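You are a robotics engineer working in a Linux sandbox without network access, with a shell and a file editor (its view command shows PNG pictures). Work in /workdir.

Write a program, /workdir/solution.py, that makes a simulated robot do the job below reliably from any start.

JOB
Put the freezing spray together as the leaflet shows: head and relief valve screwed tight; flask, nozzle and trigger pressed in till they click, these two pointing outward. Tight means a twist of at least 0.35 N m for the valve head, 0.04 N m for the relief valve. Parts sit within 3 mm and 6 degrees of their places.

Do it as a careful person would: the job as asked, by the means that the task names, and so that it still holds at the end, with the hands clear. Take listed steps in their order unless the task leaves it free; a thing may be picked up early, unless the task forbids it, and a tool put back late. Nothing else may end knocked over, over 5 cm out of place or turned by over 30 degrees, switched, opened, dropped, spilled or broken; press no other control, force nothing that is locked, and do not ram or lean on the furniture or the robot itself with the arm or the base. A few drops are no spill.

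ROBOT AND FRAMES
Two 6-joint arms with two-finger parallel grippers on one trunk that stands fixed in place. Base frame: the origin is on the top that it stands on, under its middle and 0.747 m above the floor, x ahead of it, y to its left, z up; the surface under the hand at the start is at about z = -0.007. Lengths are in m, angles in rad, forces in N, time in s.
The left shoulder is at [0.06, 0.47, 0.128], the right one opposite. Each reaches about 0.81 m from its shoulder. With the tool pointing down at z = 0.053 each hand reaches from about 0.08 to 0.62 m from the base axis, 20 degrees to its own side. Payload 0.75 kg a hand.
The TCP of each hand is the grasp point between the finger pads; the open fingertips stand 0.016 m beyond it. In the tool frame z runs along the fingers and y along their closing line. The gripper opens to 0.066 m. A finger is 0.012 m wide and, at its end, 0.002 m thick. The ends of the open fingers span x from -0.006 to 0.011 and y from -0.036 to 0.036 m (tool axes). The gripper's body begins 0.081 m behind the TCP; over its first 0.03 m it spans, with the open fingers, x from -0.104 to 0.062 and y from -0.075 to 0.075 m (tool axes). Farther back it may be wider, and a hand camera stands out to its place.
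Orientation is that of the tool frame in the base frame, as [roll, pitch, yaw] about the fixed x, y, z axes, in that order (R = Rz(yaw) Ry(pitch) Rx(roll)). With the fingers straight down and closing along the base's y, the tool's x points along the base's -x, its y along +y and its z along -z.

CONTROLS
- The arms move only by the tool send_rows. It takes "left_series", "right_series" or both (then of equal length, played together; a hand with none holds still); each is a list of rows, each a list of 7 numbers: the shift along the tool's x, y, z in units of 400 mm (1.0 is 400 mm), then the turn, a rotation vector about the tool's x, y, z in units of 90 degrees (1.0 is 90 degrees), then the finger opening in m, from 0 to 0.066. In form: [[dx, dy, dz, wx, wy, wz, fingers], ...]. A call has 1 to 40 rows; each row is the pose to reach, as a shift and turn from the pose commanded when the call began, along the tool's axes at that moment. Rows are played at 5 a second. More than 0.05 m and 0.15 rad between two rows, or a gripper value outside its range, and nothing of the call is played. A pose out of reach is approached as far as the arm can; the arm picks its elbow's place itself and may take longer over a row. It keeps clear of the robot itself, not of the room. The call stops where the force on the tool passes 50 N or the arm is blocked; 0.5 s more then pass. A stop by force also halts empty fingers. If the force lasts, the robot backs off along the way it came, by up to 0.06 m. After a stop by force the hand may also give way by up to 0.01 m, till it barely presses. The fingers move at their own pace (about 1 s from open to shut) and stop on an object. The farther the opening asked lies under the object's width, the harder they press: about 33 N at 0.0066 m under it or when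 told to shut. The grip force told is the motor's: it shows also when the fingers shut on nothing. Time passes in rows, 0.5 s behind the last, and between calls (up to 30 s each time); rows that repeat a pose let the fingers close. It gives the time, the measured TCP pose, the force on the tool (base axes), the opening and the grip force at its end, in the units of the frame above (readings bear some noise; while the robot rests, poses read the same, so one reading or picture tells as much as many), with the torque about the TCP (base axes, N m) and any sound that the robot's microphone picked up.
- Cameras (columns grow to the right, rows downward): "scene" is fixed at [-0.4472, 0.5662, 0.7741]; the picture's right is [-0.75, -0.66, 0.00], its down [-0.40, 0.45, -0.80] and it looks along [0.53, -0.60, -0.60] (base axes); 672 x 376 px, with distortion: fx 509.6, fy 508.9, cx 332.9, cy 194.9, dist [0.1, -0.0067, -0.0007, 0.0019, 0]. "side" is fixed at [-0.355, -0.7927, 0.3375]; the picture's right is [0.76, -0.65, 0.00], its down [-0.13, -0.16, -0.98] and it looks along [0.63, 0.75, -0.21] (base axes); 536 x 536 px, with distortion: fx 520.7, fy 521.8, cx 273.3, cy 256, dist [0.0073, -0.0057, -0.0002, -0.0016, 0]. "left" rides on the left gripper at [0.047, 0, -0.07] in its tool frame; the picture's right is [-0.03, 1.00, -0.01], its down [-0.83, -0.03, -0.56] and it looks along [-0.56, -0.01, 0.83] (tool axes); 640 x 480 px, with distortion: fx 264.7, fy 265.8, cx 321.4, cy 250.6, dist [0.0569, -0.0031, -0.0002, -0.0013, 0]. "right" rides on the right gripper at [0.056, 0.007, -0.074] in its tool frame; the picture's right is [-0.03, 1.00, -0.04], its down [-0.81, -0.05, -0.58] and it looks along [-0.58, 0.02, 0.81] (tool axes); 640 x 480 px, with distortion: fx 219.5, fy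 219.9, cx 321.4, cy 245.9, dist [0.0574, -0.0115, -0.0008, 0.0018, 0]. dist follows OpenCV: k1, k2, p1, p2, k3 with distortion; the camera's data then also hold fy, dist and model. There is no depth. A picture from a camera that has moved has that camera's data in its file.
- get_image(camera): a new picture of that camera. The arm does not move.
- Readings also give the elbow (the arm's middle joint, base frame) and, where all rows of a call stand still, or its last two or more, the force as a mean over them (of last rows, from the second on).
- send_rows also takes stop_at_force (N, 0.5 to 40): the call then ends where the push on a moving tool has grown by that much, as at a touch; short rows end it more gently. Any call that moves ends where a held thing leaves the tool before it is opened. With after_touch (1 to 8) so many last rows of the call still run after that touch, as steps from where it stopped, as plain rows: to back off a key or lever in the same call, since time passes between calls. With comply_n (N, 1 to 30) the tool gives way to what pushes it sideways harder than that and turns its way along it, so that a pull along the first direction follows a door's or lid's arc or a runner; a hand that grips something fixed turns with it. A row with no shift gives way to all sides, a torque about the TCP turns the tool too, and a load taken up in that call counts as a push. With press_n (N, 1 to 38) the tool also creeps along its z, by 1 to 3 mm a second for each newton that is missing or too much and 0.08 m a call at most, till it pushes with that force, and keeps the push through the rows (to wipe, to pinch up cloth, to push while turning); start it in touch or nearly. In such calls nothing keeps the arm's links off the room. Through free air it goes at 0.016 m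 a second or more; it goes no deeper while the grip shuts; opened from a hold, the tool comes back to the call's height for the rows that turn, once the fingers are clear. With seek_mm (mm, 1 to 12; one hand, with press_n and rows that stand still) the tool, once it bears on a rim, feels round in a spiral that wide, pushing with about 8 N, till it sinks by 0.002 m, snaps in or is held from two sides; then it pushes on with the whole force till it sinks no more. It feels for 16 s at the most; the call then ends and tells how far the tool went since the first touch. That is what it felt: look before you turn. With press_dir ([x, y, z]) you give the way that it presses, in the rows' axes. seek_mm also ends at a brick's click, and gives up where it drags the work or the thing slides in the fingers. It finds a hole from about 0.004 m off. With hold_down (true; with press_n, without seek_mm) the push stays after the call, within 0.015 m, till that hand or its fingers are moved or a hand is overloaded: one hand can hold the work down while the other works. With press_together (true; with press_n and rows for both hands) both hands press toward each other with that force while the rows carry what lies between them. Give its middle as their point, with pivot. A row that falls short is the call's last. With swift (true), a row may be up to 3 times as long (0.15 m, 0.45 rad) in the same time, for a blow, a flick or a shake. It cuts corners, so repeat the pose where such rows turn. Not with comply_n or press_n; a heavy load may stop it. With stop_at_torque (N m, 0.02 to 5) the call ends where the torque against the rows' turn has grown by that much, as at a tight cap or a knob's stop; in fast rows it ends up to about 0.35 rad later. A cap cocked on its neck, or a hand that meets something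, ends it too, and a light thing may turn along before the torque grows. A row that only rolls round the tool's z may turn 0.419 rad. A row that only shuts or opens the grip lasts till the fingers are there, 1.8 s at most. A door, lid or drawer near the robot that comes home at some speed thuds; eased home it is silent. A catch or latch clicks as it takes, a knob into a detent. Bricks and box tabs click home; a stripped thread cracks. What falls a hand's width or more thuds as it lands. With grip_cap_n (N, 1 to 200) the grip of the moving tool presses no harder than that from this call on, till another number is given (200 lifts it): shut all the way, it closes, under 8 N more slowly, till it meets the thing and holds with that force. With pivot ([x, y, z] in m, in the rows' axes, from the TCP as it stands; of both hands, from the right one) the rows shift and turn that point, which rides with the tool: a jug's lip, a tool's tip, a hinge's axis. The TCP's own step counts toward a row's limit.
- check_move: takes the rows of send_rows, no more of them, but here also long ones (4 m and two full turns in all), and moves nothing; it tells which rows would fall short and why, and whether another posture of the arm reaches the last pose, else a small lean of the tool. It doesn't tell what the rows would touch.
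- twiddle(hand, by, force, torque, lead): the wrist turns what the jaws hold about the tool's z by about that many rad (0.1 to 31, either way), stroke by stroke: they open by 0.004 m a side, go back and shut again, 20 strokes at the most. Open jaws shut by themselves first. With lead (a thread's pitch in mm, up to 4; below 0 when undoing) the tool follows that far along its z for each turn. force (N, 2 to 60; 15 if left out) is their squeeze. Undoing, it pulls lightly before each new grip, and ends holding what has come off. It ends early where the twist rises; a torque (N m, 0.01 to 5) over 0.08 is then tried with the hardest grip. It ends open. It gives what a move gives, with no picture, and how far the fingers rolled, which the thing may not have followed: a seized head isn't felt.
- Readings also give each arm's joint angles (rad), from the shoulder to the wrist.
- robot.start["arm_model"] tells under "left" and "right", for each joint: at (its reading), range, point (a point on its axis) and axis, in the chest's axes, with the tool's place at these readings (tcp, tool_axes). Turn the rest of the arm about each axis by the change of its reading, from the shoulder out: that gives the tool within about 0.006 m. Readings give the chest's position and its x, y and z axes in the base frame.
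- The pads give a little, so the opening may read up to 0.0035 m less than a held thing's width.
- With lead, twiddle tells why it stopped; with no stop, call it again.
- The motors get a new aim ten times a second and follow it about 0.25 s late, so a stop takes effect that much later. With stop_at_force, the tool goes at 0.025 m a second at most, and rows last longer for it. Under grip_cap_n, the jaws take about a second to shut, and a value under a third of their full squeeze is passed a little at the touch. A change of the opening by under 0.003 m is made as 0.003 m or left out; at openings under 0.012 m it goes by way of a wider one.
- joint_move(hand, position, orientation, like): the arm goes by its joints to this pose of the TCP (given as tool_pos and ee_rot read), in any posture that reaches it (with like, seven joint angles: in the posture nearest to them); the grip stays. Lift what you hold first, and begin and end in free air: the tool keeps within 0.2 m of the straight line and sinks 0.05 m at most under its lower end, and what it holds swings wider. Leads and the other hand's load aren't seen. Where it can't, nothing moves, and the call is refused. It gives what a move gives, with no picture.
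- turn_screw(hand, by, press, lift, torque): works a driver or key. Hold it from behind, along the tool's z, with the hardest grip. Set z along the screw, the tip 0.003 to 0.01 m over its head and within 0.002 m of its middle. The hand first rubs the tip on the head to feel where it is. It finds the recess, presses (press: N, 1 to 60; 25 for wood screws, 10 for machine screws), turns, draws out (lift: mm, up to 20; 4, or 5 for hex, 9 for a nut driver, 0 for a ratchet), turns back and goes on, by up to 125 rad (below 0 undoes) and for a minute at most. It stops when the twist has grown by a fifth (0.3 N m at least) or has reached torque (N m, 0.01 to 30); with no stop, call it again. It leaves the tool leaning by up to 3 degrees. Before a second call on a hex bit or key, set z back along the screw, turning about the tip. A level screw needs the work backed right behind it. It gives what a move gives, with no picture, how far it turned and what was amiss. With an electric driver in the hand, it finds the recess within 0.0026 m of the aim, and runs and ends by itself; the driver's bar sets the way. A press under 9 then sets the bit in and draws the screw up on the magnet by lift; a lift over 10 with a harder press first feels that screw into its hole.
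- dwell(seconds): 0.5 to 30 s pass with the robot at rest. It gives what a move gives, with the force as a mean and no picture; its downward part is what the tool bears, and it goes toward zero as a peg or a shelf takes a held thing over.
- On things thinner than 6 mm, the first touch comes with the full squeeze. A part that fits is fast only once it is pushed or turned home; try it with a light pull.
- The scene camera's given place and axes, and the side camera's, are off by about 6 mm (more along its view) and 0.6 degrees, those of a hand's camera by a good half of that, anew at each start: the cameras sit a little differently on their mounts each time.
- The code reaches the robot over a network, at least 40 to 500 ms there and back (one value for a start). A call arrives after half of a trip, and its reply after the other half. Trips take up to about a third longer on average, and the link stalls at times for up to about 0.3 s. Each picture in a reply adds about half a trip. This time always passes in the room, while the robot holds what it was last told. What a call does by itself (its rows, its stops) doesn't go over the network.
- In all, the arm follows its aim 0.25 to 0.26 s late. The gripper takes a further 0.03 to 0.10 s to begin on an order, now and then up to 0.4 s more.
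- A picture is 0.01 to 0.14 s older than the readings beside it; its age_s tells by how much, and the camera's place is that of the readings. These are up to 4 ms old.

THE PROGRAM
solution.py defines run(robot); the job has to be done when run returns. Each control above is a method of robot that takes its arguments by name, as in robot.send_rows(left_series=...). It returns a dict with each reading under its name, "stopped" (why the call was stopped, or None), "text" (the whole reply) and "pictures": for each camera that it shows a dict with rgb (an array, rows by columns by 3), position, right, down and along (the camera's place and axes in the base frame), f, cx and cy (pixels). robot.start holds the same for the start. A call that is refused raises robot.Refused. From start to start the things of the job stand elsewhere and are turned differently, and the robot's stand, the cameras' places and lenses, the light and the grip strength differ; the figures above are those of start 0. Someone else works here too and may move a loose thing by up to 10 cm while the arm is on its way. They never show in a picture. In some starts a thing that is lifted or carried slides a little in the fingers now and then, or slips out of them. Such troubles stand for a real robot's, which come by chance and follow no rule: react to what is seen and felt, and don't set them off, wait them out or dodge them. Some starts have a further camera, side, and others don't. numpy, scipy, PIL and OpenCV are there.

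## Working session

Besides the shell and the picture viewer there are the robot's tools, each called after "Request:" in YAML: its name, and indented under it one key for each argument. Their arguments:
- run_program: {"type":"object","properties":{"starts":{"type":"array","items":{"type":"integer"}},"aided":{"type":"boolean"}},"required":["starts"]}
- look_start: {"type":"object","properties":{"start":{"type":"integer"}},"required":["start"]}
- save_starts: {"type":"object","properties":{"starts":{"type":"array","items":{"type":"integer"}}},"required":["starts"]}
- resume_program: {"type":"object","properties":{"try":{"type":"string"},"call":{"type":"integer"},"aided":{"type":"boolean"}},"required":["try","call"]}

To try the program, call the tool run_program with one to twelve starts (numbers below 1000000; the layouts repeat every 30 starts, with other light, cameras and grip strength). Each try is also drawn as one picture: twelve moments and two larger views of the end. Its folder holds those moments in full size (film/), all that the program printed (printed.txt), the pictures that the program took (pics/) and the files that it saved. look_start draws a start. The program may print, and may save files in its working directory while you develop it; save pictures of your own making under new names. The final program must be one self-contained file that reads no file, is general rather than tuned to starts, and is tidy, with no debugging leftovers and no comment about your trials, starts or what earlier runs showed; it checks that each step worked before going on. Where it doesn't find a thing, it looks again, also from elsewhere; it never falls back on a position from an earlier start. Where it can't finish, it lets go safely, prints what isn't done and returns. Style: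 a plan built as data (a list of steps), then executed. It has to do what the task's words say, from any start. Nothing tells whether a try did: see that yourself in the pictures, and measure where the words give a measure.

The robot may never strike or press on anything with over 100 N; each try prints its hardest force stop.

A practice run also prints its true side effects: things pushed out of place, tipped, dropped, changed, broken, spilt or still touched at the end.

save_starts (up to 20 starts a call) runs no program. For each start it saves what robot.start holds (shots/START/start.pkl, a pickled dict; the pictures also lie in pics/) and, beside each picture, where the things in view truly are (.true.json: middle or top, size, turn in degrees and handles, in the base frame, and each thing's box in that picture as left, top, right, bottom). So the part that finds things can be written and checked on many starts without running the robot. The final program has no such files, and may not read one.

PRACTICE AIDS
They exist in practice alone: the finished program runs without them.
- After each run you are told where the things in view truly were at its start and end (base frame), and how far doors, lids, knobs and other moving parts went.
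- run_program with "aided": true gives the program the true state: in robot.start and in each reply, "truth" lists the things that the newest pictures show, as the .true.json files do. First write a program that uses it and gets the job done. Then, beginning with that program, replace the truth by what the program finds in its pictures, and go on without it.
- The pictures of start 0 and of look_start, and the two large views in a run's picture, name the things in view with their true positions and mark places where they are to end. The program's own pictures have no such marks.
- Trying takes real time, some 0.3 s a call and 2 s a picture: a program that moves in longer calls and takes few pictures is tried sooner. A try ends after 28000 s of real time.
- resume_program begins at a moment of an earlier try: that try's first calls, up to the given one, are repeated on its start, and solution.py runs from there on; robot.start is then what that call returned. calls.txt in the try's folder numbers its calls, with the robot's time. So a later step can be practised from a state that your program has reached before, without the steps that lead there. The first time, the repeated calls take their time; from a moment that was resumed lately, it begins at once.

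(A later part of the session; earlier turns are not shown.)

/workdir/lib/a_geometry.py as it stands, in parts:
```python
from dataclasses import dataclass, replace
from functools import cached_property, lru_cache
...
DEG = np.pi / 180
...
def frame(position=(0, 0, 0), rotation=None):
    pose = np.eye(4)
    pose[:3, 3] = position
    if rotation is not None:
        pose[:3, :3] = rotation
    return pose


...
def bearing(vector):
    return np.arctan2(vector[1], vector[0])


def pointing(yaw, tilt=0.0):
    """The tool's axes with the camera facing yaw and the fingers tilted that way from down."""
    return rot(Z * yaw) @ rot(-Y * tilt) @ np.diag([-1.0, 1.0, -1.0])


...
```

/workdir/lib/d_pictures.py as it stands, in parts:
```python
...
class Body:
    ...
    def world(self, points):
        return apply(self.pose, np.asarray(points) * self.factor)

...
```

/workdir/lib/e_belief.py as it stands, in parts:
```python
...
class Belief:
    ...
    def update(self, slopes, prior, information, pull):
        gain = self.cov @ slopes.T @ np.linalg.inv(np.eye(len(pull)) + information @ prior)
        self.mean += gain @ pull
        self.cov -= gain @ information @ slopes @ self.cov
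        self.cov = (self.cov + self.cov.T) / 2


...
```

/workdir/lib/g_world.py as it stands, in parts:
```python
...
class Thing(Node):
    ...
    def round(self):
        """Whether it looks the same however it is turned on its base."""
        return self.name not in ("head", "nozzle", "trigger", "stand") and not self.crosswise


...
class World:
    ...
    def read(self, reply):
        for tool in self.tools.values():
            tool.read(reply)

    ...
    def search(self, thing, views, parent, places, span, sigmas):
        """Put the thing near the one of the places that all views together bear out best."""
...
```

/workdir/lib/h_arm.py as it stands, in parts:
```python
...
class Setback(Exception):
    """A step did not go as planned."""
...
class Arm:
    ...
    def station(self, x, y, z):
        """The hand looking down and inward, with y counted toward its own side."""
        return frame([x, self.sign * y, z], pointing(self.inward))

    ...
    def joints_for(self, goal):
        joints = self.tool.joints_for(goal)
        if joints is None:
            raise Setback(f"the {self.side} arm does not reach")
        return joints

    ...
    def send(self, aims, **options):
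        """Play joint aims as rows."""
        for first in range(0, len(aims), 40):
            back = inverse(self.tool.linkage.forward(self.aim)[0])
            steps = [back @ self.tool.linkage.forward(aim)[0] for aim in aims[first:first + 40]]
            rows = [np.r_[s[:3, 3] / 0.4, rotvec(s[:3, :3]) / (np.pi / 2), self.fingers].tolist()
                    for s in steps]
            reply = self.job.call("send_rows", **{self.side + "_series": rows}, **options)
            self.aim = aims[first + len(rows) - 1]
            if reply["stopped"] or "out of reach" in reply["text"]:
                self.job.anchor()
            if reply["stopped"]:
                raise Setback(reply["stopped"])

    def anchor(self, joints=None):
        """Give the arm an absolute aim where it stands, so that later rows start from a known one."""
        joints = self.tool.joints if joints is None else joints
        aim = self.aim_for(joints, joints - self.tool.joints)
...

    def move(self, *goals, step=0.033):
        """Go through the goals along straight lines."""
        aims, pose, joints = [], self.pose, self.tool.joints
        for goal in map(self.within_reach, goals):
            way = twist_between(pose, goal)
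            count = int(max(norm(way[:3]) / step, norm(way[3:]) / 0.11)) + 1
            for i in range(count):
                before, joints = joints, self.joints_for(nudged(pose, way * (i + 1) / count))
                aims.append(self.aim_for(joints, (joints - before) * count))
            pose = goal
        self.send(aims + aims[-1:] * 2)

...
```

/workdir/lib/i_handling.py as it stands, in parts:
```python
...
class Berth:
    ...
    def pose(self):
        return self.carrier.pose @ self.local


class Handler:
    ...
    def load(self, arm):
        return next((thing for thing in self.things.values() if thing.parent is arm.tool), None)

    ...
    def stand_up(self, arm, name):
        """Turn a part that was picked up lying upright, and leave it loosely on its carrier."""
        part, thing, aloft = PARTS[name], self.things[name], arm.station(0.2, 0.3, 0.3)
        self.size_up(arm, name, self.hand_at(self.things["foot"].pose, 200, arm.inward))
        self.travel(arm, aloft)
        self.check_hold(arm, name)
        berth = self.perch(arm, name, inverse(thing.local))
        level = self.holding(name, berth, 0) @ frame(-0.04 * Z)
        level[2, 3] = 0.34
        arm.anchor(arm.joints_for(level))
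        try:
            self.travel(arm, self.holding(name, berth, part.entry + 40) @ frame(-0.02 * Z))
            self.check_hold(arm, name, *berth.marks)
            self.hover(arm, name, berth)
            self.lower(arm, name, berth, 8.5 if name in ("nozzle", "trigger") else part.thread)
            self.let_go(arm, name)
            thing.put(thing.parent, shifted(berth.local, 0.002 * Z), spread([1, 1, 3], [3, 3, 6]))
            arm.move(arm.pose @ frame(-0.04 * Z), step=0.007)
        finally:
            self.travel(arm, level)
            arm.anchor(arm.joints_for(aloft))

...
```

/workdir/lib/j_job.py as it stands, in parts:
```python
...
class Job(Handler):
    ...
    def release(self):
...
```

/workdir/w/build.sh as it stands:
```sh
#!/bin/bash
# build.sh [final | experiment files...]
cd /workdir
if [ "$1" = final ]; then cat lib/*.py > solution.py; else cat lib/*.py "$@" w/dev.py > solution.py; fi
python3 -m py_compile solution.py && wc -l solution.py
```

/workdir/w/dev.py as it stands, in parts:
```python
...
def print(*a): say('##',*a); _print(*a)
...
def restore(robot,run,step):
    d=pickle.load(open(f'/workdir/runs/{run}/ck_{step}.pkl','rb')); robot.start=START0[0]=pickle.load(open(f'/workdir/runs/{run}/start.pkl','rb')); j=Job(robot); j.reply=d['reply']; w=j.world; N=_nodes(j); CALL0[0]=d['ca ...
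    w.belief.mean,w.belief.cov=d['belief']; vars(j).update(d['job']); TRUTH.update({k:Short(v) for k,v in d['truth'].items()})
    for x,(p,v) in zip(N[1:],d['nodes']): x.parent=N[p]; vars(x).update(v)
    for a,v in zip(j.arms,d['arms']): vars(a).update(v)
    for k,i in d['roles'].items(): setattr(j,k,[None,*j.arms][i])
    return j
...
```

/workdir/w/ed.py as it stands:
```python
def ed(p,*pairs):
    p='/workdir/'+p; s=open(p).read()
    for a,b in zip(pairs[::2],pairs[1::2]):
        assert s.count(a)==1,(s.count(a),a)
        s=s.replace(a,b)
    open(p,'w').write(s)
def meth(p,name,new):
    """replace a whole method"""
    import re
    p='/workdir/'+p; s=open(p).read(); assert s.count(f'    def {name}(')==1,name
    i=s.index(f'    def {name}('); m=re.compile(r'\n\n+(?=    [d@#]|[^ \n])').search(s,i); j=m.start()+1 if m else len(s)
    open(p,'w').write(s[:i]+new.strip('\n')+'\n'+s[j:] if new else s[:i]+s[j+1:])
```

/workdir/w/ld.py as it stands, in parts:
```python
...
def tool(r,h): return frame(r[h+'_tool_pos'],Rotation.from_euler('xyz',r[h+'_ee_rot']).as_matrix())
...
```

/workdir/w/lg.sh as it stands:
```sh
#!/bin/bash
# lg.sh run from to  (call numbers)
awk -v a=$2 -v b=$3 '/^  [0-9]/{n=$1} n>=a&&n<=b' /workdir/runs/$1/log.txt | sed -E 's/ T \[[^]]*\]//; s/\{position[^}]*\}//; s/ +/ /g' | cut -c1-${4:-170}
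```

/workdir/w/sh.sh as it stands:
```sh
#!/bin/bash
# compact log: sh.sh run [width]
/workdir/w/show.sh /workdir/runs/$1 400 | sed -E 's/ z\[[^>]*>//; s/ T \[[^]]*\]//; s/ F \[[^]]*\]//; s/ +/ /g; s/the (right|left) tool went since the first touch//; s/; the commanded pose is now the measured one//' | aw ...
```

```bash
cd /workdir && cut -c1-260 runs/086_start197/log.txt | head -5; w/lg.sh 085_start197 744 760 150 | grep -v fit; python - <<'E'
import pickle
L=pickle.load(open('/workdir/runs/085_start197/log.pkl','rb')); M=pickle.load(open('/workdir/runs/086_start197/log.pkl','rb'))
for r in (L[750],M[0],M[1],M[2]): print(r['left_tool_pos'],r['left_joint angles'],r['left_ft_force'],r['right_joint angles'],[t['centre'] for t in r.get('truth',[]) if 'sleeve' in t['name']])
E
```

```text
resumed /workdir/runs/085_start197/ck_11.pkl
  379 t1149.8 joint_movel {} [127.9 -12.3  74.9] F [-0.1, -12.0, -10.3] T [-0.28, 0.02, 0.11] op50.0 g32.2
  380 t1150.7 joint_mover {} [ 201.8 -305.3  300.9] F [1.0, -0.6, -0.3] T [0.22, -0.07, 0.07] op6.7 g33.4
Traceback (most recent call last):
  File "solution.py", line 2381, in run
 744 t1137.5 {right: 6} [ 202.3 -304.5 302.8] F [-5.9, -7.7, -12.5] op6.7 g33.3
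== 17 mount trigger call 744 real 3101 k 0.997
 745 t1141.0 {right: 14} [182.8 -27.7 208.1] F [-5.7, -23.0, -10.6] op6.7 g32.8
 747 t1145.9 {right: 14} [ 202. -304.4 294.4] F [6.7, 10.3, 8.4] op6.7 g32.7
true trigger[-23.1 313.2 164.8]y179t73
## Setback (press the trigger on, pointing outward): a move was refused: it found no way there; nothing moved
== None recover call 748 real 3116 k 0.997
 749 t1147.7 {left: 3} [127.8 -13.1 59.3] F [-1.3, 4.9, 11.3] op50.0 g32.3
 750 t1149.6 {right: 6} [ 201.4 -305.1 301.2] F [-6.0, -6.7, -13.0] op6.7 g33.2
== 17 mount trigger call 750 real 3120 k 0.997
 751 t1153.2 {right: 14} [182.1 -29.2 210.3] F [-4.4, -23.5, -9.7] op6.7 g33.2
 753 t1157.9 {right: 14} [ 200.4 -304.4 294.8] F [4.8, 9.8, 8.0] op6.7 g33.3
true trigger[-22.3 311.7 165.8]y-180t73
## Setback (press the trigger on, pointing outward): a move was refused: it found no way there; nothing moved
== None recover call 754 real 3134 k 0.997
 755 t1159.8 {left: 3} [127.9 -13.1 59.3] F [-3.4, 3.9, 11.2] op50.0 g32.5
 756 t1161.7 {right: 6} [ 199.5 -305.3 301.3] F [-7.3, -7.7, -12.2] op6.7 g32.5
== None give_up call 756 real 3138 k 0.997
 757 t1165.2 {right: 14} [ 406.3 -240. 41.8] F [-16.7, -12.6, -0.9] op6.7 g33.4
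 758 t1166.2 {right: 2} [ 406.4 -240.1 39.6] F [-13.7, -10.8, 0.3] op6.7 g33.1
 759 t1167.3 {right: 2} [ 407.4 -239.1 36.9] F [-14.9, -11.6, 2.1] op6.7 g32.5
 760 t1168.4 {right: 2} [ 408.7 -238.2 35. ] F [-2.0, -1.3, 4.0] op6.7 g32.7
[0.1278, -0.0131, 0.0593] [1.452, 0.534, 0.0, 2.323, 0.052, -1.239, 0.099] [-1.7, 5.9, 11.8] [0.885, -0.424, 0.0, 1.744, -0.026, 1.843, -0.682] [[0.121, -0.009, 0.057]]
[0.1279, -0.0131, 0.0592] [1.452, 0.534, 0.0, 2.323, 0.052, -1.239, 0.099] [-1.3, 5.3, 12.4] [0.883, -0.428, 0.0, 1.745, -0.026, 1.838, -0.681] [[0.121, -0.009, 0.057]]
[0.1279, -0.0123, 0.0749] [1.449, 0.464, 0.0, 2.337, 0.045, -1.169, 0.099] [-0.1, -12.0, -10.3] [0.883, -0.428, 0.0, 1.745, -0.026, 1.838, -0.681] [[0.121, -0.008, 0.073]]
[0.1279, -0.0123, 0.075] [1.449, 0.463, 0.0, 2.337, 0.044, -1.169, 0.099] [0.3, -13.5, -9.3] [0.883, -0.428, 0.0, 1.745, -0.026, 1.838, -0.681] [[0.121, -0.008, 0.073]]
```

```bash
cd /workdir && cat > /tmp/e7.py <<'E'
exec(open('/workdir/w/ed.py').read())
meth('lib/i_handling.py','anchor','''
    def anchor(self, *arms):
        """Give arms known aims again. One that rests on the sleeve aims where it stands."""
        for arm in arms or self.arms:
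            arm.aim = arm.tool.joints
            if arm is not self.steadying or arm.fingers:
                with suppress(Setback):
                    arm.anchor()
''')
ed('lib/h_arm.py','''            if reply["stopped"] or "out of reach" in reply["text"]:
                self.job.anchor()
            if reply["stopped"]:
                raise Setback(reply["stopped"])
''','''            if reply["stopped"]:
                self.job.anchor()  # a stop makes both arms forget their aims
                raise Setback(reply["stopped"])
            if "out of reach" in reply["text"]:
                self.job.anchor(self)
''')
ed('lib/a_geometry.py','from dataclasses import','from contextlib import suppress\nfrom dataclasses import')
E
python /tmp/e7.py; cat > w/x6.py <<'E'

def run(robot):
    now=robot.start; j=restore(robot,'085_start197',17); j.reply=now; j.world.read(now); a=j.worker; a.fingers=0; a.anchor(); aloft=a.station(0.2,0.3,0.3)
    c=np.array([.125,-.05,.34]); level=frame(c,pointing(bearing(c-a.tool.shoulder)-a.sign*18*DEG,90*DEG))
    q1=a.joints_for(level); q0=a.joints_for(aloft); print((q0/DEG).round(),(q1/DEG).round())
    def go(tag,q):
        try: a.anchor(q); print(tag,'ok',((a.tool.joints-q)/DEG).round(),a.pose[:3,3]*1000); return True
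        except Setback as s: print(tag,str(s)[20:])
    for s in (1,.1,.25,.4,.55,.7,.85,1): go(f'share {s}',q0+s*(q1-q0))
    go('back',q0)
    j.release(); go('released',q1); go('back',q0)
E
w/build.sh w/x6.py
```

```text
2391 solution.py
```

Request:
resume_program:
  try: "085_start197"
  call: 750
  aided: true

```text
start 197: the program ran to its end; ended at 1174 s after 20 calls; force stops 0; side effects: w cryo trigger is still touched; picture: runs/087_start197/film.png
truly, at the start (base frame, m): spray foot middle [0.164, 0.03, 0.007], turned -88.0 degrees; insulating sleeve middle [0.117, 0.318, 0.031], turned -124.0 degrees; seal ring middle [0.247, -0.117, 0.012]; dip tube middle [0.315, -0.113, 0.057], turned 87.0 degrees; spray flask middle [0.263, 0.197, 0.057], turned -85.0 degrees; valve head middle [0.168, 0.179, 0.018], turned -83.0 degrees; relief valve middle [0.252, -0.185, 0.017], turned -116.0 degrees; spray nozzle middle [0.24, -0.272, 0.042], turned -90.0 degrees; spray trigger middle [0.32, -0.245, 0.037], turned 106.0 degrees; leaflet middle [0.467, 0.094, 0.124], turned -90.0 degrees; spray parts stand middle [0.276, -0.189, 0.046], turned -90.0 degrees
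truly, at the end (base frame, m): spray foot middle [0.121, -0.008, 0.007], turned -23.0 degrees; insulating sleeve middle [0.121, -0.009, 0.057], turned 175.0 degrees; seal ring middle [0.123, -0.009, 0.109]; spray flask middle [0.121, -0.008, 0.066], turned -58.0 degrees; valve head middle [0.121, -0.008, 0.135], turned -168.0 degrees; relief valve middle [0.121, -0.008, 0.163], turned 144.0 degrees; spray nozzle middle [0.241, -0.272, 0.042], turned -86.0 degrees; spray trigger middle [0.131, -0.042, 0.332], turned 6.0 degrees; leaflet middle [0.36, 0.155, 0.124], turned -120.0 degrees; spray parts stand middle [0.269, -0.186, 0.046], turned -85.0 degrees
[ 51. -25. 101.  -2. 104. -39.] [ 67. -19. 128. -66. -36.  59.]
share 1 it found no way there; nothing moved
share 0.1 ok [-0. -0.  0.  0.  0. -1.] [ 238.5 -276.2  289.4]
share 0.25 ok [ 0. -0.  0.  0.  0. -0.] [ 288.9 -235.7  289.9]
share 0.4 ok [-0. -0. -0.  1.  0. -1.] [ 318.1 -189.8  307. ]
share 0.55 ok [ 0. -0. -0.  1.  0. -1.] [ 316.6 -139.   330.4]
share 0.7 ok [-0. -0. -0.  2.  0. -2.] [280.2 -90.6 348.8]
share 0.85 ok [ 0. -0. -0.  0.  0. -0.] [212.1 -57.  353.7]
share 1 ok [-0. -0. -0. -0.  0. -0.] [125.6 -51.5 343.5]
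back it found no way there; nothing moved
released ok [ 0. -0.  0. -1.  0.  1.] [123.5 -52.  340.7]
back it found no way there; nothing moved
18 calls, 32 s, cpu 0 s
```

```bash
cd /workdir && export OMP_NUM_THREADS=1 OPENBLAS_NUM_THREADS=1; cat > /tmp/e8.py <<'E'
exec(open('/workdir/w/ed.py').read())
ed('lib/h_arm.py','''    def move(self, *goals''','''    def change_posture(self, goal):
        """Go to a goal by the joints, in stages that each keep near their straight line."""
        for joints in np.linspace(self.tool.joints, self.joints_for(goal), 5)[1:]:
            self.anchor(joints)

    def move(self, *goals''')
ed('lib/i_handling.py','arm.anchor(arm.joints_for(level))','arm.change_posture(level)','arm.anchor(arm.joints_for(aloft))','arm.change_posture(aloft)')
E
python /tmp/e8.py; for s in 187 202 207; do echo "-- $s"; w/sh.sh 085_start$s 110 | awk '/seat_ring/{f=1} /== 1[34]/{f=0} f' | sed -E 's/^bulge ([0-9.]+) .* ([0-9.]+@-?[0-9]+).*/b\1(\2)/; s/^## Setback.*: /##/; /^==/d' | tr '\n' ' ' | cut -c1-1700; echo; done; python w/ring2.py 085 | cut -c1-19,97-150
```

```text
-- 187
bulge 0.01 (3.4, -25, 179.0) bulge 0.00 (3.4, -25, 180.0) bulge 2.33 (3.4, -25, 180.0) -4 -13 27 28 37 29 32 30 65  bulge 0.74 (3.2, -70, 181.0) 1 -16 29 21 31 29 33 38 43 48 61  bulge 0.84 (3.0, -73, 183.0) 0 -11 29 24 24 29 32 30 38 67  bulge 1.51 (3.4, -60, 182.0) -1 -15 22 26 25 23 23 31 30 32 35 33 39 48 35 34 31 34 29 33 34 34 34 20 12 13 19 16 14 12 13 15 7 17 10 14 7  ##the head does not come tight bulge 0.00 (0.8, 99, 181.0) bulge 1.04 (0.8, 99, 181.0) 1 -21 22 25 23 27 31 33 34 36 33 34 35 36 31 30 31 38 39 33 35 36 33 9 14 20 10 22 25 2 24 28 29 32 28 32 29 3 ##the head does not come tight bulge 0.13 (1.0, -17, -179.0) bulge 0.00 (1.0, -17, -179.0) bulge 0.00 (1.0, -17, -179.0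) 

-- 202
bulge 0.00 (3.1, -85, 122.0) bulge 2.22 (3.1, -85, 122.0) -5 -6 30 31 32 30 34 68  bulge 0.00 (4.3, -138, 125.0) bulge 2.50 (4.2, -139, 126.0) 0 -12 26 28 25 26 30 38 48 74  bulge 0.63 (3.0, -176, 126.0) -3 -8 28 26 30 30 29 36 33 39 72  bulge 0.00 (2.5, -157, 126.0) bulge 0.68 (2.5, -157, 126.0) 2 -10 30 32 29 32 31 36 36 35 65  bulge 3.28 (4.0, 136, 124.0) -1 -12 27 26 25 25 26 29 29 31 60  bulge 2.79 (4.2, 123, 124.0) 4 -13 31 31 40 39 42 44 39 39 41 61  ##the ring stands out from under the head bulge 0.17 (1.2, 107, 126.0) bulge 0.00 (1.2, 107, 126.0) bulge 0.00 (1.2, 107, 126.0) 

-- 207
bulge 1.35 (2.7, 49, -132.0) 2 -10 26 28 28 29 32 27 67  bulge 1.54 (4.8, 53, -132.0) 0 -14 26 22 26 26 24 23 27 27 27 26 32 33 33 41 67  bulge 0.52 (2.4, 35, -146.0) -1 -17 35 32 39 38 41 55  bulge 0.26 (3.0, 38, -146.0) bulge 0.00 (2.6, 26, -145.0) bulge 1.50 (2.7, 25, -145.0) -2 -13 41 34 38 38 43 38 85  bulge 0.53 (2.6, 42, -146.0) 3 -19 41 33 34 36 40 40 75  bulge 0.40 (3.4, 33, -146.0) bulge 0.00 (3.4, 33, -146.0) bulge 2.06 (3.4, 33, -146.0) 1 -13 42 38 38 39 36 41 75  ##the ring stands out from under the head bulge 0.00 (2.2, -12, -143.0) bulge 0.00 (2.2, -12, -143.0) bulge 0.73 (2.3, -21, -143.0) 1 -16 33 29 30 29 34 36 33 47 90  bulge 0.00 (2.5, -24, -146.0) bulge 0.00 (2.6, -28, -146.0) bulge 1.74 (2.6, -28, -146.0) 2 -15 36 29 30 36 37 39 64  bulge 0.00 (3.6, -57, -146.0) bulge 1.47 (3.6, -57, -146.0) 2 -13 37 25 31 32 32 38 37 62  bulge 0.00 (3.3, -112, -145.0) bulge 2.72 (3.2, -110, -145.0) 0 -16 39 29 34 31 36 34 37 58  bulge 0.01 (1.3, -125, -146.0) bulge 1.15 (1.3, -125, -146.0) 2 -13 42 38 35 42 35 41 53  bulge 0.21 (2.2, -6, -145.0) bulge 0.71 (2.2, -6, -145.0) 2 -19 36 31 33 33 38 68  ##the ring stands out from under the head bulge 0.96 (2.0, 29, -146.0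) -1 -13 33 27 28 40 40 39 50 46 49 61  bulge 0.00 (1.4, 23, -145.0) bulge 0.01 (1.4, 23, -145.0) bulge 0.22 (1.4, 23, -145.0) 

085_start187 k0.94 67 r22.3 | z108.8 0.4@-172 r22.8
085_start191 k0.95 62 r22.2 | z108.7 1.9@-64 r21.7
085_start196 k0.95 -56 r22.7 | z108.9 1.5@-75 r22.8
085_start197 k1.00 6 r22.3 | z108.9 2.6@34 r22.3
085_start201 k0.93 6@68 r22.2 | z108.7 1.6@-43 r22.7
085_start202 k0.98 .7@63 r22.4 | z108.8 1.8@-30 r22.3
085_start205 k0.95 .6@-52 r22.4 | z108.7 1.6@-163 r22.9
085_start207 k0.93 .1@81 r22.4 | z108.7 1.5@19 r23.2
```

```bash
cd /workdir && export OMP_NUM_THREADS=1 OPENBLAS_NUM_THREADS=1; cat > w/hz.py <<'E'
# holder height / force and foot & flask yaw at each hard push of the holder
import pickle,sys,re,numpy as np
for run in sys.argv[1:]:
    L=pickle.load(open(f'/workdir/runs/{run}/log.pkl','rb')); t=open(f'/workdir/runs/{run}/log.txt').read(); n=int(re.search(r'screw head call (\d+)',t)[1]); r=[x for x in L[:n+1] if 'left_ee_rot' in x][-1]
    h='left' if abs(r['left_ee_rot'][1])>1 else 'right'; T={}; o=[]
    C=[int(m[1]) for m in re.finditer(r'^ +(\d+) t\S+ \{'+h+r': 3\}',t,re.M)]
    for i,x in enumerate(L):
        T.update({k['name']:k for k in x.get('truth',[])})
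        if i>=n-1 and i in C: o.append(f"{i}:z{x[h+'_tool_pos'][2]*1000:.0f}F{x[h+'_ft_force'][2]:.0f}s{T['insulating sleeve']['centre'][2]*1000:.0f}")
    print(run[-3:],'table',T['spray parts stand']['foot_top_z'][0],*o[:20])
E
python w/hz.py 085_start187 085_start197 085_start207 085_start205; grep "^turn head" runs/085_start187/log.txt | awk 'NR>62&&NR<92&&NR%2' | cut -c1-120; cat runs/0{79,8}*/log.txt | grep "^bulge\|^turn" | python -c "
import sys
c=[];o=[]
for l in sys.stdin:
    if l[0]=='b':
        c.append(float(l.split()[1]))
        if len(c)==3: o.append((round(sum(c),2),float(l.split()[2].strip('(,')))); c=[]
    else: c=[]
print(*[f'{a}:{b}' for a,b in sorted(o)])"
```

```text
187 table -0.003
197 table -0.006
207 table -0.001
205 table -0.008
turn head 2: 25 hold 18 head[ 0.   0.  -0.3]y-166t0 <foot [0.25, 0.0, 0.009] y-163.0 t0 z[-0.004, 0.021]>
turn head 2: 23 hold 16 head[ 0.   0.  -0.3]y-170t0 <foot [0.25, 0.0, 0.009] y-163.0 t0 z[-0.004, 0.021]>
turn head 2: 30 hold 16 head[ 0.   0.  -0.3]y-174t0 <foot [0.25, 0.0, 0.009] y-163.0 t0 z[-0.004, 0.021]>
turn head 2: 35 hold 17 head[ 0.   0.  -0.3]y-178t0 <foot [0.25, 0.0, 0.009] y-163.0 t0 z[-0.004, 0.021]>
turn head 2: 39 hold 17 head[ 0.   0.  -0.3]y-179t0 <foot [0.25, 0.0, 0.009] y-165.0 t0 z[-0.004, 0.021]>
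turn head 2: 35 hold 16 head[ 0.   0.  -0.3]y-180t0 <foot [0.25, 0.0, 0.009] y-169.0 t0 z[-0.004, 0.021]>
turn head 2: 31 hold 17 head[ 0.   0.  -0.3]y-180t0 <foot [0.25, 0.0, 0.009] y-173.0 t0 z[-0.004, 0.021]>
turn head 2: 29 hold 17 head[ 0.   0.  -0.3]y-180t0 <foot [0.25, 0.0, 0.009] y-177.0 t0 z[-0.004, 0.021]>
turn head 2: 34 hold 17 head[ 0.   0.  -0.3]y-180t0 <foot [0.25, 0.0, 0.009] y179.0 t0 z[-0.004, 0.021]>
turn head 2: 34 hold 17 head[ 0.   0.  -0.3]y-180t0 <foot [0.25, 0.0, 0.009] y175.0 t0 z[-0.004, 0.021]>
turn head 30: 12 hold 11 head[-0.7 -0.7 -0.3]y-179t0 <foot [0.25, -0.001, 0.009] y116.0 t0 z[-0.004, 0.021]>
turn head 30: 19 hold 10 head[ 0.   0.  -0.3]y-179t0 <foot [0.251, -0.001, 0.009] y56.0 t0 z[-0.004, 0.021]>
turn head 30: 14 hold 10 head[ 0.   0.  -0.3]y-179t0 <foot [0.25, -0.001, 0.009] y-4.0 t0 z[-0.004, 0.021]>
turn head 30: 13 hold 10 head[ 0.   0.  -0.3]y-179t0 <foot [0.25, -0.001, 0.009] y-63.0 t0 z[-0.004, 0.021]>
turn head 30: 7 hold 10 head[ 0.   0.  -0.3]y-179t0 <foot [0.25, 0.001, 0.009] y-123.0 t0 z[-0.003, 0.021]>
0.0:1.3 0.0:2.1 0.04:1.3 0.04:2.1 0.06:1.9 0.07:2.3 0.11:1.2 0.13:1.0 0.15:1.8 0.17:1.2 0.23:1.4 0.29:2.5 0.32:1.9 0.45:1.7 0.5:1.5 0.73:2.3 1.74:2.6 1.76:2.7 2.34:3.4 2.46:3.4
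```

```bash
cd /workdir && wc -l lib/*.py && cat lib/j_job.py
```

```text
   104 lib/a_geometry.py
   157 lib/b_solids.py
    82 lib/c_shapes.py
   142 lib/d_pictures.py
   178 lib/e_belief.py
   112 lib/f_fitting.py
   261 lib/g_world.py
   179 lib/h_arm.py
   615 lib/i_handling.py
   421 lib/j_job.py
  2251 total


# ---------------------------------------------------------------- the job

@dataclass(frozen=True)
class Thread:
    """How a part is screwed down."""

    pitch: float    # mm
    seated: float   # N m, the twists of two strokes together once it no longer runs freely
    tight: float    # the twist read once it is tight, with a margin for the wrist's friction
    push: float     # N, with which each hand bears down while it is tightened
    squeeze: float  # N, so that the fingers slip before the thread strips


THREADS = {"head": Thread(2, 0.4, 0.52, 12, 200), "valve": Thread(1, 0.22, 0.13, 5, 24)}
RESTING_PUSH = 6


class Job(Handler):
    """The steps that the plan is made of. Each can be tried again after a setback."""

    def __init__(self, robot):
        super().__init__(robot)
        self.holder, self.worker = self.arms
        self.strokes = dict.fromkeys(THREADS, 0)

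    def survey(self):
        self.anchor()
        for arm in self.arms:
            back = frame([0.22, np.clip(arm.pose[1, 3], -0.4, 0.4), 0.24], arm.pose[:3, :3])
            arm.move(back, arm.station(*PARKED))
        self.find(*SEARCH_ORDER)
        side = self.things["stand"].pose[1, 3] - self.things["flask"].pose[1, 3]
        self.holder, self.worker = sorted(self.arms, key=lambda arm: arm.sign * side)

    def spot_costs(self, spots):
        """How ill spots suit the spray: far for an arm, or close to the trunk or to other things."""
        relief = self.world.relief(None, self.things["foot"])
        points = np.c_[spots, np.full(len(spots), self.world.table.pose[2, 3])]
        holding = frame([0.13, 0, 0.07], pointing(self.holder.inward, 86 * DEG))
        trunk = (holding - self.holder.as_read(holding))[:2, 3]
        costs = ((spots[:, 0] - 0.14) / 0.06) ** 2
        costs += 100 * ramp(norm(spots - trunk), 0.115, 0.09) ** 2
        for arm, easy in ((self.worker, 0.45), (self.holder, 0.47)):
            reach = norm(spots - arm.tool.shoulder[:2])
            costs += 11 * ramp(reach, easy, easy + 0.1) ** 2 + 60 * ramp(reach, 0.5, 0.56) ** 2
        for margin, weight in ((0.055, 100), (0.06, 2), (0.07, 1)):
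            costs += weight * (relief.lack(points, margin) > 0.002)
        for low in (self.things[name] for name in ("ring", "valve", "head")):
            costs += 4 * bool(low.parent) * ramp(norm(spots - low.pose[:2, 3]), 0.125, 0.085)
        return costs

    def set_foot(self):
        """Stand the foot on a free spot that both hands reach well."""
        foot = self.things["foot"]
        if not foot.parent:
            self.find("foot")
        self.make_way(None)
        grid = product(np.arange(0.09, 0.252, 0.005), np.arange(-0.08, 0.082, 0.005))
        spots = np.array([foot.pose[:2, 3], *grid])
        costs = self.spot_costs(spots)
        if foot.parent is self.world.table and costs[0] < costs.min() + 1.1:
            self.mounted = ["foot"]
        else:
            self.spot.nominal = frame([*spots[costs.argmin()], 0])
            self.mount("foot")

    def handiest(self, name):
        """The arm that holds a part, or else the one that takes it most easily."""
        thing = self.things[name]
        usual = None if name == "foot" else self.worker if name in RESTS else self.holder

        def ease(arm):
            strain = arm.strain(thing.pose @ self.grasp(arm, name))
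            return 25 * arm.sign * thing.pose[1, 3] + 5 * (arm is usual) - min(strain, 1000)

        return max([arm for arm in self.arms if thing.parent is arm.tool] or self.arms, key=ease)

    def take(self, name):
        arm = self.handiest(name)
        if arm is self.steadying:
            self.release()
        self.make_way(arm)
        if self.things[name].parent is not arm.tool:
            self.pick(arm, name)
        return arm

    def fetch(self, name):
        """Have a part upright in a hand, wherever it has got to."""
        lost = [other for other in (name, "foot") if not self.things[other].parent]
        if lost:
            self.find(*lost)
        if self.things[name].crosswise:
            self.stand_up(self.take(name), name)
        if "head" in self.mounted and not self.steadying:
            self.steady()
        return self.take(name)

    def mount(self, name):
        part, arm = PARTS[name], self.fetch(name)
        self.place(arm, name)
        self.let_go(arm, name)
        if part.clicks and not self.clicked:
            self.push_home(arm, name)
        if not (part.clicks and self.clicked):
            if self.inspect(arm, name):
                self.things[name].parent = None
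                raise Setback(f"the {name} does not show in its place")
            if part.clicks or name != "foot" and self.misplaced(name, part.thread):
                raise Setback(f"the {name} has not gone home")
        else:
            self.fasten(name)
            self.inspect(arm, name)
        self.mounted.append(name)

    def secure(self, name):
        """Put a part that only balances onto its rest, or taking the ring may shake it off."""
        thing, (low, high) = self.things[name], BALANCING[name]
        balancing = thing.parent and low < norm(self.off_rest(name)[:2]) < high
        if isinstance(thing.parent, Tool) or balancing and not thing.crosswise:
            self.put_on_rest(self.take(name), name)

    def lay_ring(self):
        """Drop the ring over the neck, and see to it that it falls to the shoulder."""
        arm, ring = self.worker, self.things["ring"]
        if not ring.parent:
            self.find("ring")
        if ring.parent is not self.things["flask"]:
            self.place(self.fetch("ring"), "ring")
        for _ in range(4):
            self.set_on("ring", 0)
            if self.inspect(arm, "ring") and not self.locate_on_carrier("ring", [arm.view()]):
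                self.lose("ring")
            if (ring.local - self.seat("ring"))[2, 3] < 0.005:
                self.mounted.append("ring")
                return
            self.unhook_ring(arm)
        raise Setback("the ring hangs on the neck")

    def fasten(self, name):
        thing = self.things[name]
        seat = turned(frame(self.seat(name)[:3, 3]), bearing(thing.local[:3, 0]))
        thing.tie(seat, spread([0.3, 0.3, 0.5], [0.4, 0.4, np.inf]))

    def level_hand(self, back):
        """The holding hand level with the sleeve, this far back from it."""
        centre = self.world.body(self.things["flask"]).world(73 * Z)
        yaw = bearing(centre - self.holder.tool.shoulder)
        return frame(centre, pointing(yaw, 86 * DEG)) @ frame(-back * Z)

    def steady(self):
        """Take the sleeve from the side and press it down, which keeps the flask from turning."""
        arm = self.holder
        if not self.steadying:
            self.make_way(None)
            arm.grip(WIDE_OPEN)
            arm.anchor(arm.joints_for(shifted(self.level_hand(0.11), 0.13 * Z)))
            self.steadying = arm
            arm.move(self.level_hand(0.07))
            self.look(arm, *self.mounted)
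            arm.settle(self.level_hand(0.055), leeway=FAIR)
            self.look(arm, *self.mounted)
        arm.move(self.level_hand(0), step=0.01)
        arm.settle(self.level_hand(0), leeway=FAIR)
        arm.grip(0)
        if abs(arm.tool.opening - PARTS["sleeve"].width * self.world.mm) > 0.005:
            self.release()
            raise Setback("the fingers missed the sleeve")
        arm.stand = arm.tool.joints
        arm.bear(RESTING_PUSH)
        self.unsettle(1.5)

    def release(self):
        arm = self.steadying
        if arm:
            arm.stand = None
            arm.roll(0, WIDE_OPEN)
            for back in (0, 0.005, 0.02, 0.045, 0.08):
                arm.settle(shifted(self.level_hand(back), -0.005 * Z), leeway=ROUGH)
            arm.move(shifted(self.level_hand(0.11), 0.13 * Z))
            arm.anchor(arm.joints_for(arm.station(*PARKED)))
            self.steadying = None

    def stroke_start(self):
        """Quarter turns from this yaw keep the working hand's camera off the holding hand."""
        return (45 + 25 * self.worker.sign) * DEG

    def over_axis(self, name, yaw, clear=0.0):
        """The working hand with its own axis on that of a mounted part."""
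        return self.hand_at(self.things[name].pose, PARTS[name].tips + clear, yaw) @ frame(TIPS * X)

    def come_over(self, name, yaw):
        """Bring the open working hand down round a mounted part."""
        arm = self.worker
        arm.fingers = self.gape(name)
        self.travel(arm, arm.within_reach(self.over_axis(name, yaw, 55)))
        self.things[name].loosen(spread([0.5, 0.5, 1], [0.5, 0.5, 3]))
        self.look(arm, *self.mounted)
        arm.settle(self.over_axis(name, yaw, 35), leeway=FAIR)
        self.look(arm, *self.mounted)
        arm.move(self.over_axis(name, yaw, 2), step=0.01)

    def line_up(self, name, yaw):
        """Swing the opened fingers back round a mounted part, and centre them on it."""
        arm = self.worker
        if not arm.fingers:
            arm.roll(wrap(arm.inward + arm.swing(arm.pose) - yaw), self.gape(name), grip_cap_n=200)
        self.unsettle()
        self.things["head"].loosen(spread(0.2, [0, 0, 5]))
        self.things[name].loosen(spread([0, 0, 0.3], 0))
        self.look(arm, *self.mounted)
        arm.settle(self.over_axis(name, yaw), leeway=spread([1.2, 1.2, 1.5], 1.3))

    def turn(self, name, angle):
        """Grip a part, turn it clockwise, and tell the twist that it then takes."""
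        arm = self.worker
        arm.roll(angle, 0, grip_cap_n=THREADS[name].squeeze)
        if abs(arm.tool.opening - PARTS[name].width * self.world.mm) > 0.0045:
            raise Setback(f"the fingers missed the {name}")
        self.things[name].nominal = turned(self.things[name].nominal, -angle)
        return arm.reading("wrist_torque")[2]

    def screw(self, name):
        """Run a part down by quarter turns, more warily toward the end, and tighten it."""
        thing, thread, yaw = self.things[name], THREADS[name], self.stroke_start()
        if name in self.mounted:
            self.come_over(name, yaw)
        else:
            self.place(self.fetch(name), name, yaw)
            self.let_go(self.worker, name)
            self.mounted.append(name)
        twists = [0.0]
        for stroke in range(19):
            self.line_up(name, yaw)
            self.strokes[name] += 1
            parts = 1 if self.strokes[name] < 10 else 3
            for _ in range(parts):
                twists.append(self.turn(name, np.pi / 2 / parts))
                if sum(twists[-2:]) > thread.seated:
                    break
            lead = min(thread.pitch / 4 * MM, (thing.local - self.seat(name))[2, 3])
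            thing.nominal = shifted(thing.nominal, -lead * Z)
            if (sum(twists[-2:]) > thread.seated or stroke > 15) and self.tighten(name, yaw):
                thing.loosen(spread([0.5, 0.5, 2], [1, 1, 0]))
                self.fasten(name)
                return
        raise Setback(f"the {name} does not come tight")

    def tighten(self, name, yaw, ease=0.0):
        """Bear down with both hands, turn a seated part in small steps, and tell if it is tight."""
        arm, thread = self.worker, THREADS[name]
        self.line_up(name, yaw)
        self.turn(name, 0)
        self.holder.bear(max(thread.push, RESTING_PUSH))
        arm.bear(thread.push)
        if ease:
            self.turn(name, -ease)
            self.turn(name, ease - 8 * DEG)
        tight = any(self.turn(name, 2 * DEG) > thread.tight for _ in range(20))
        self.holder.bear(RESTING_PUSH)
        arm.grip(self.gape(name), grip_cap_n=200)
        return tight

    def ring_bulge(self, swing):
        """Look from one side how far the ring stands out from under the head, in mm on average."""
        arm, head = self.worker, self.things["head"]
        yaw = arm.inward + arm.sign * swing * DEG
        self.travel(arm, self.hand_at(head.pose, 58, yaw) @ frame(0.025 * X))
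        self.unsettle()
        view = arm.view()
        self.world.observe(head, view)
        band = [[rot((yaw + angle * DEG) * Z) @ [-radius, 0, -3] * self.world.mm + head.pose[:3, 3]
                 for radius in np.arange(23, 31, 0.25)] for angle in range(-64, 65, 4)]
        pixels = view.picture.project(apply(inverse(view.camera.pose), band))
        return 8 * likeness("orange", remap(view.picture.rgb, pixels)).mean()

    def seat_ring(self):
        """The head's last turn may drag the ring out; then ease the head and tighten it anew."""
        yaw = self.stroke_start() - 40 * DEG
        for allowed in np.linspace(0.25, 0.5, 6):
            if all(bulge < allowed for bulge in accumulate(map(self.ring_bulge, (150, 30, -90)))):
                return
            self.come_over("head", yaw)
            if not self.tighten("head", yaw, ease=38 * DEG):
                self.screw("head")
        raise Setback("the ring stands out from under the head")

    def sight_pegs(self):
        """See how the head is turned; from one side the relief valve may hide a peg."""
        arm, head = self.worker, self.things["head"]
        for yaw in self.stroke_start() - np.array([0, 60, 30]) * DEG:
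            self.travel(arm, arm.within_reach(self.over_axis("head", yaw, 60)))
            self.unsettle(1.5)
            if self.world.search(head, [arm.view()], head.parent, all_turns(head.pose),
                                 spread([3, 3, 0], [0, 0, 16]), spread([2, 2, 1], [1, 1, 10])):
                self.fasten("head")
                return
        raise Setback("the pegs do not show")

    def face(self):
        """Turn the whole spray by its head, so that the pegs stand clear of the holding hand."""
        arm, head, yaw = self.worker, self.things["head"], self.stroke_start()
        on_nozzle = self.seat("nozzle") @ self.grasp(arm, "nozzle")
        for _ in range(4):
            self.sight_pegs()
            angle = (bearing(head.pose[:3, 0]) - bearing(self.holder.pose[:3, 1]) + 0.4) % np.pi
            angle = min(angle - 0.4, angle - 0.4 + np.pi,
                        key=lambda turn: turn + arm.strain(turned(head.pose, -turn) @ on_nozzle))
            if angle < 0.4:
                return
            self.come_over("head", yaw)
            self.holder.bear(0)
            strokes = int(angle / 1.75) + 1
            for _ in range(strokes):
                self.line_up("head", yaw)
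                self.turn("head", angle / strokes)
            arm.grip(WIDE_OPEN)
            self.holder.bear(RESTING_PUSH)
        raise Setback("the spray does not turn")

    def snug(self):
        """Make sure that pressing on the pegs has not loosened the head."""
        axis = self.things["head"].pose[:3, 0]
        yaw = bearing(axis * np.sign(axis[0]))
        self.come_over("head", yaw)
        if not self.tighten("head", yaw):
            raise Setback("the head does not come tight")

    def finish(self):
        self.park(self.worker)
        self.release()
        self.unsettle(1.5)
        names = ("head", "valve", "trigger", "nozzle")
        unseen = self.inspect(self.worker, *names)
        self.park(self.worker)
        amiss = [name for name in names if name in unseen or self.misplaced(name)]
        if amiss:
            raise Setback("not seen in place: " + ", ".join(amiss))

    def recover(self):
        """After a setback, bring the hands up into free air and look for what is lost."""
        for arm in self.arms:
            if arm is self.steadying and not arm.fingers:
                arm.bear(RESTING_PUSH)
            if arm is self.steadying or self.parked(arm):
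                continue
            load = self.load(arm)
            if load and not self.holds(arm, load.name):
                load.parent = None
            if not self.load(arm):
                arm.grip(max(arm.fingers, arm.tool.opening + 0.012 * (not arm.fingers)), grip_cap_n=200)
            self.travel(arm, shifted(arm.pose, max(0.17 - arm.pose[2, 3], 0.01) * Z))
            if self.lost():
                arm.grip(arm.fingers if self.load(arm) else WIDE_OPEN)
                self.locate(self.lost(), [arm.view()])

    def give_up(self):
        """Put back what is held, and take the hands away."""
        for arm in self.arms:
            load = self.load(arm)
            if load:
                goal = self.source @ inverse(load.local)
                self.travel(arm, shifted(goal, (0.11 if load.name == "tube" else 0.03) * Z))
                self.sink(arm, goal)
                arm.grip(self.gape(load.name))
                load.put(self.world.table, inverse(self.world.table.pose) @ load.pose, ROUGH)
        self.make_way(None)
        self.release()


PLAN = [
    ("find the parts", Job.survey),
    ("stand the foot where both hands reach it", Job.set_foot),
    ("press the flask into the foot", Job.mount, "flask"),
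    ("slide the sleeve over the flask", Job.mount, "sleeve"),
    ("make sure of the dip tube on the stand", Job.secure, "tube"),
    ("make sure of the nozzle on the stand", Job.secure, "nozzle"),
    ("make sure of the trigger on the stand", Job.secure, "trigger"),
    ("lay the seal ring round the neck", Job.lay_ring),
    ("hang the dip tube into the flask", Job.mount, "tube"),
    ("set the valve head on the neck", Job.mount, "head"),
    ("hold the spray steady", Job.steady),
    ("screw the valve head tight", Job.screw, "head"),
    ("see that the head has not squeezed the seal ring out", Job.seat_ring),
    ("screw the relief valve on tight", Job.screw, "valve"),
    ("turn the pegs clear of the holding hand", Job.face),
    ("press the trigger on, pointing outward", Job.mount, "trigger"),
    ("press the nozzle on, pointing outward", Job.mount, "nozzle"),
    ("check that the valve head is still tight", Job.snug),
    ("clear the hands and check the spray", Job.finish),
]
TRIES = 4


def attempt(job, action, *arguments):
    """Carry out an action; tell what went wrong, if anything did."""
    try:
        action(job, *arguments)
    except Setback as setback:
        return str(setback)
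    return None


def execute(job, plan):
    for number, (title, *step) in enumerate(plan):
        for _ in range(TRIES):
            trouble = attempt(job, *step)
            if not trouble:
                break
            print(f"Setback ({title}): {trouble}")
            attempt(job, Job.recover)
        else:
            attempt(job, Job.give_up)
            print("Not done: " + "; ".join(title for title, *_ in plan[number:]))
            return
    print("The spray is put together.")


def run(robot):
    execute(Job(robot), PLAN)
```

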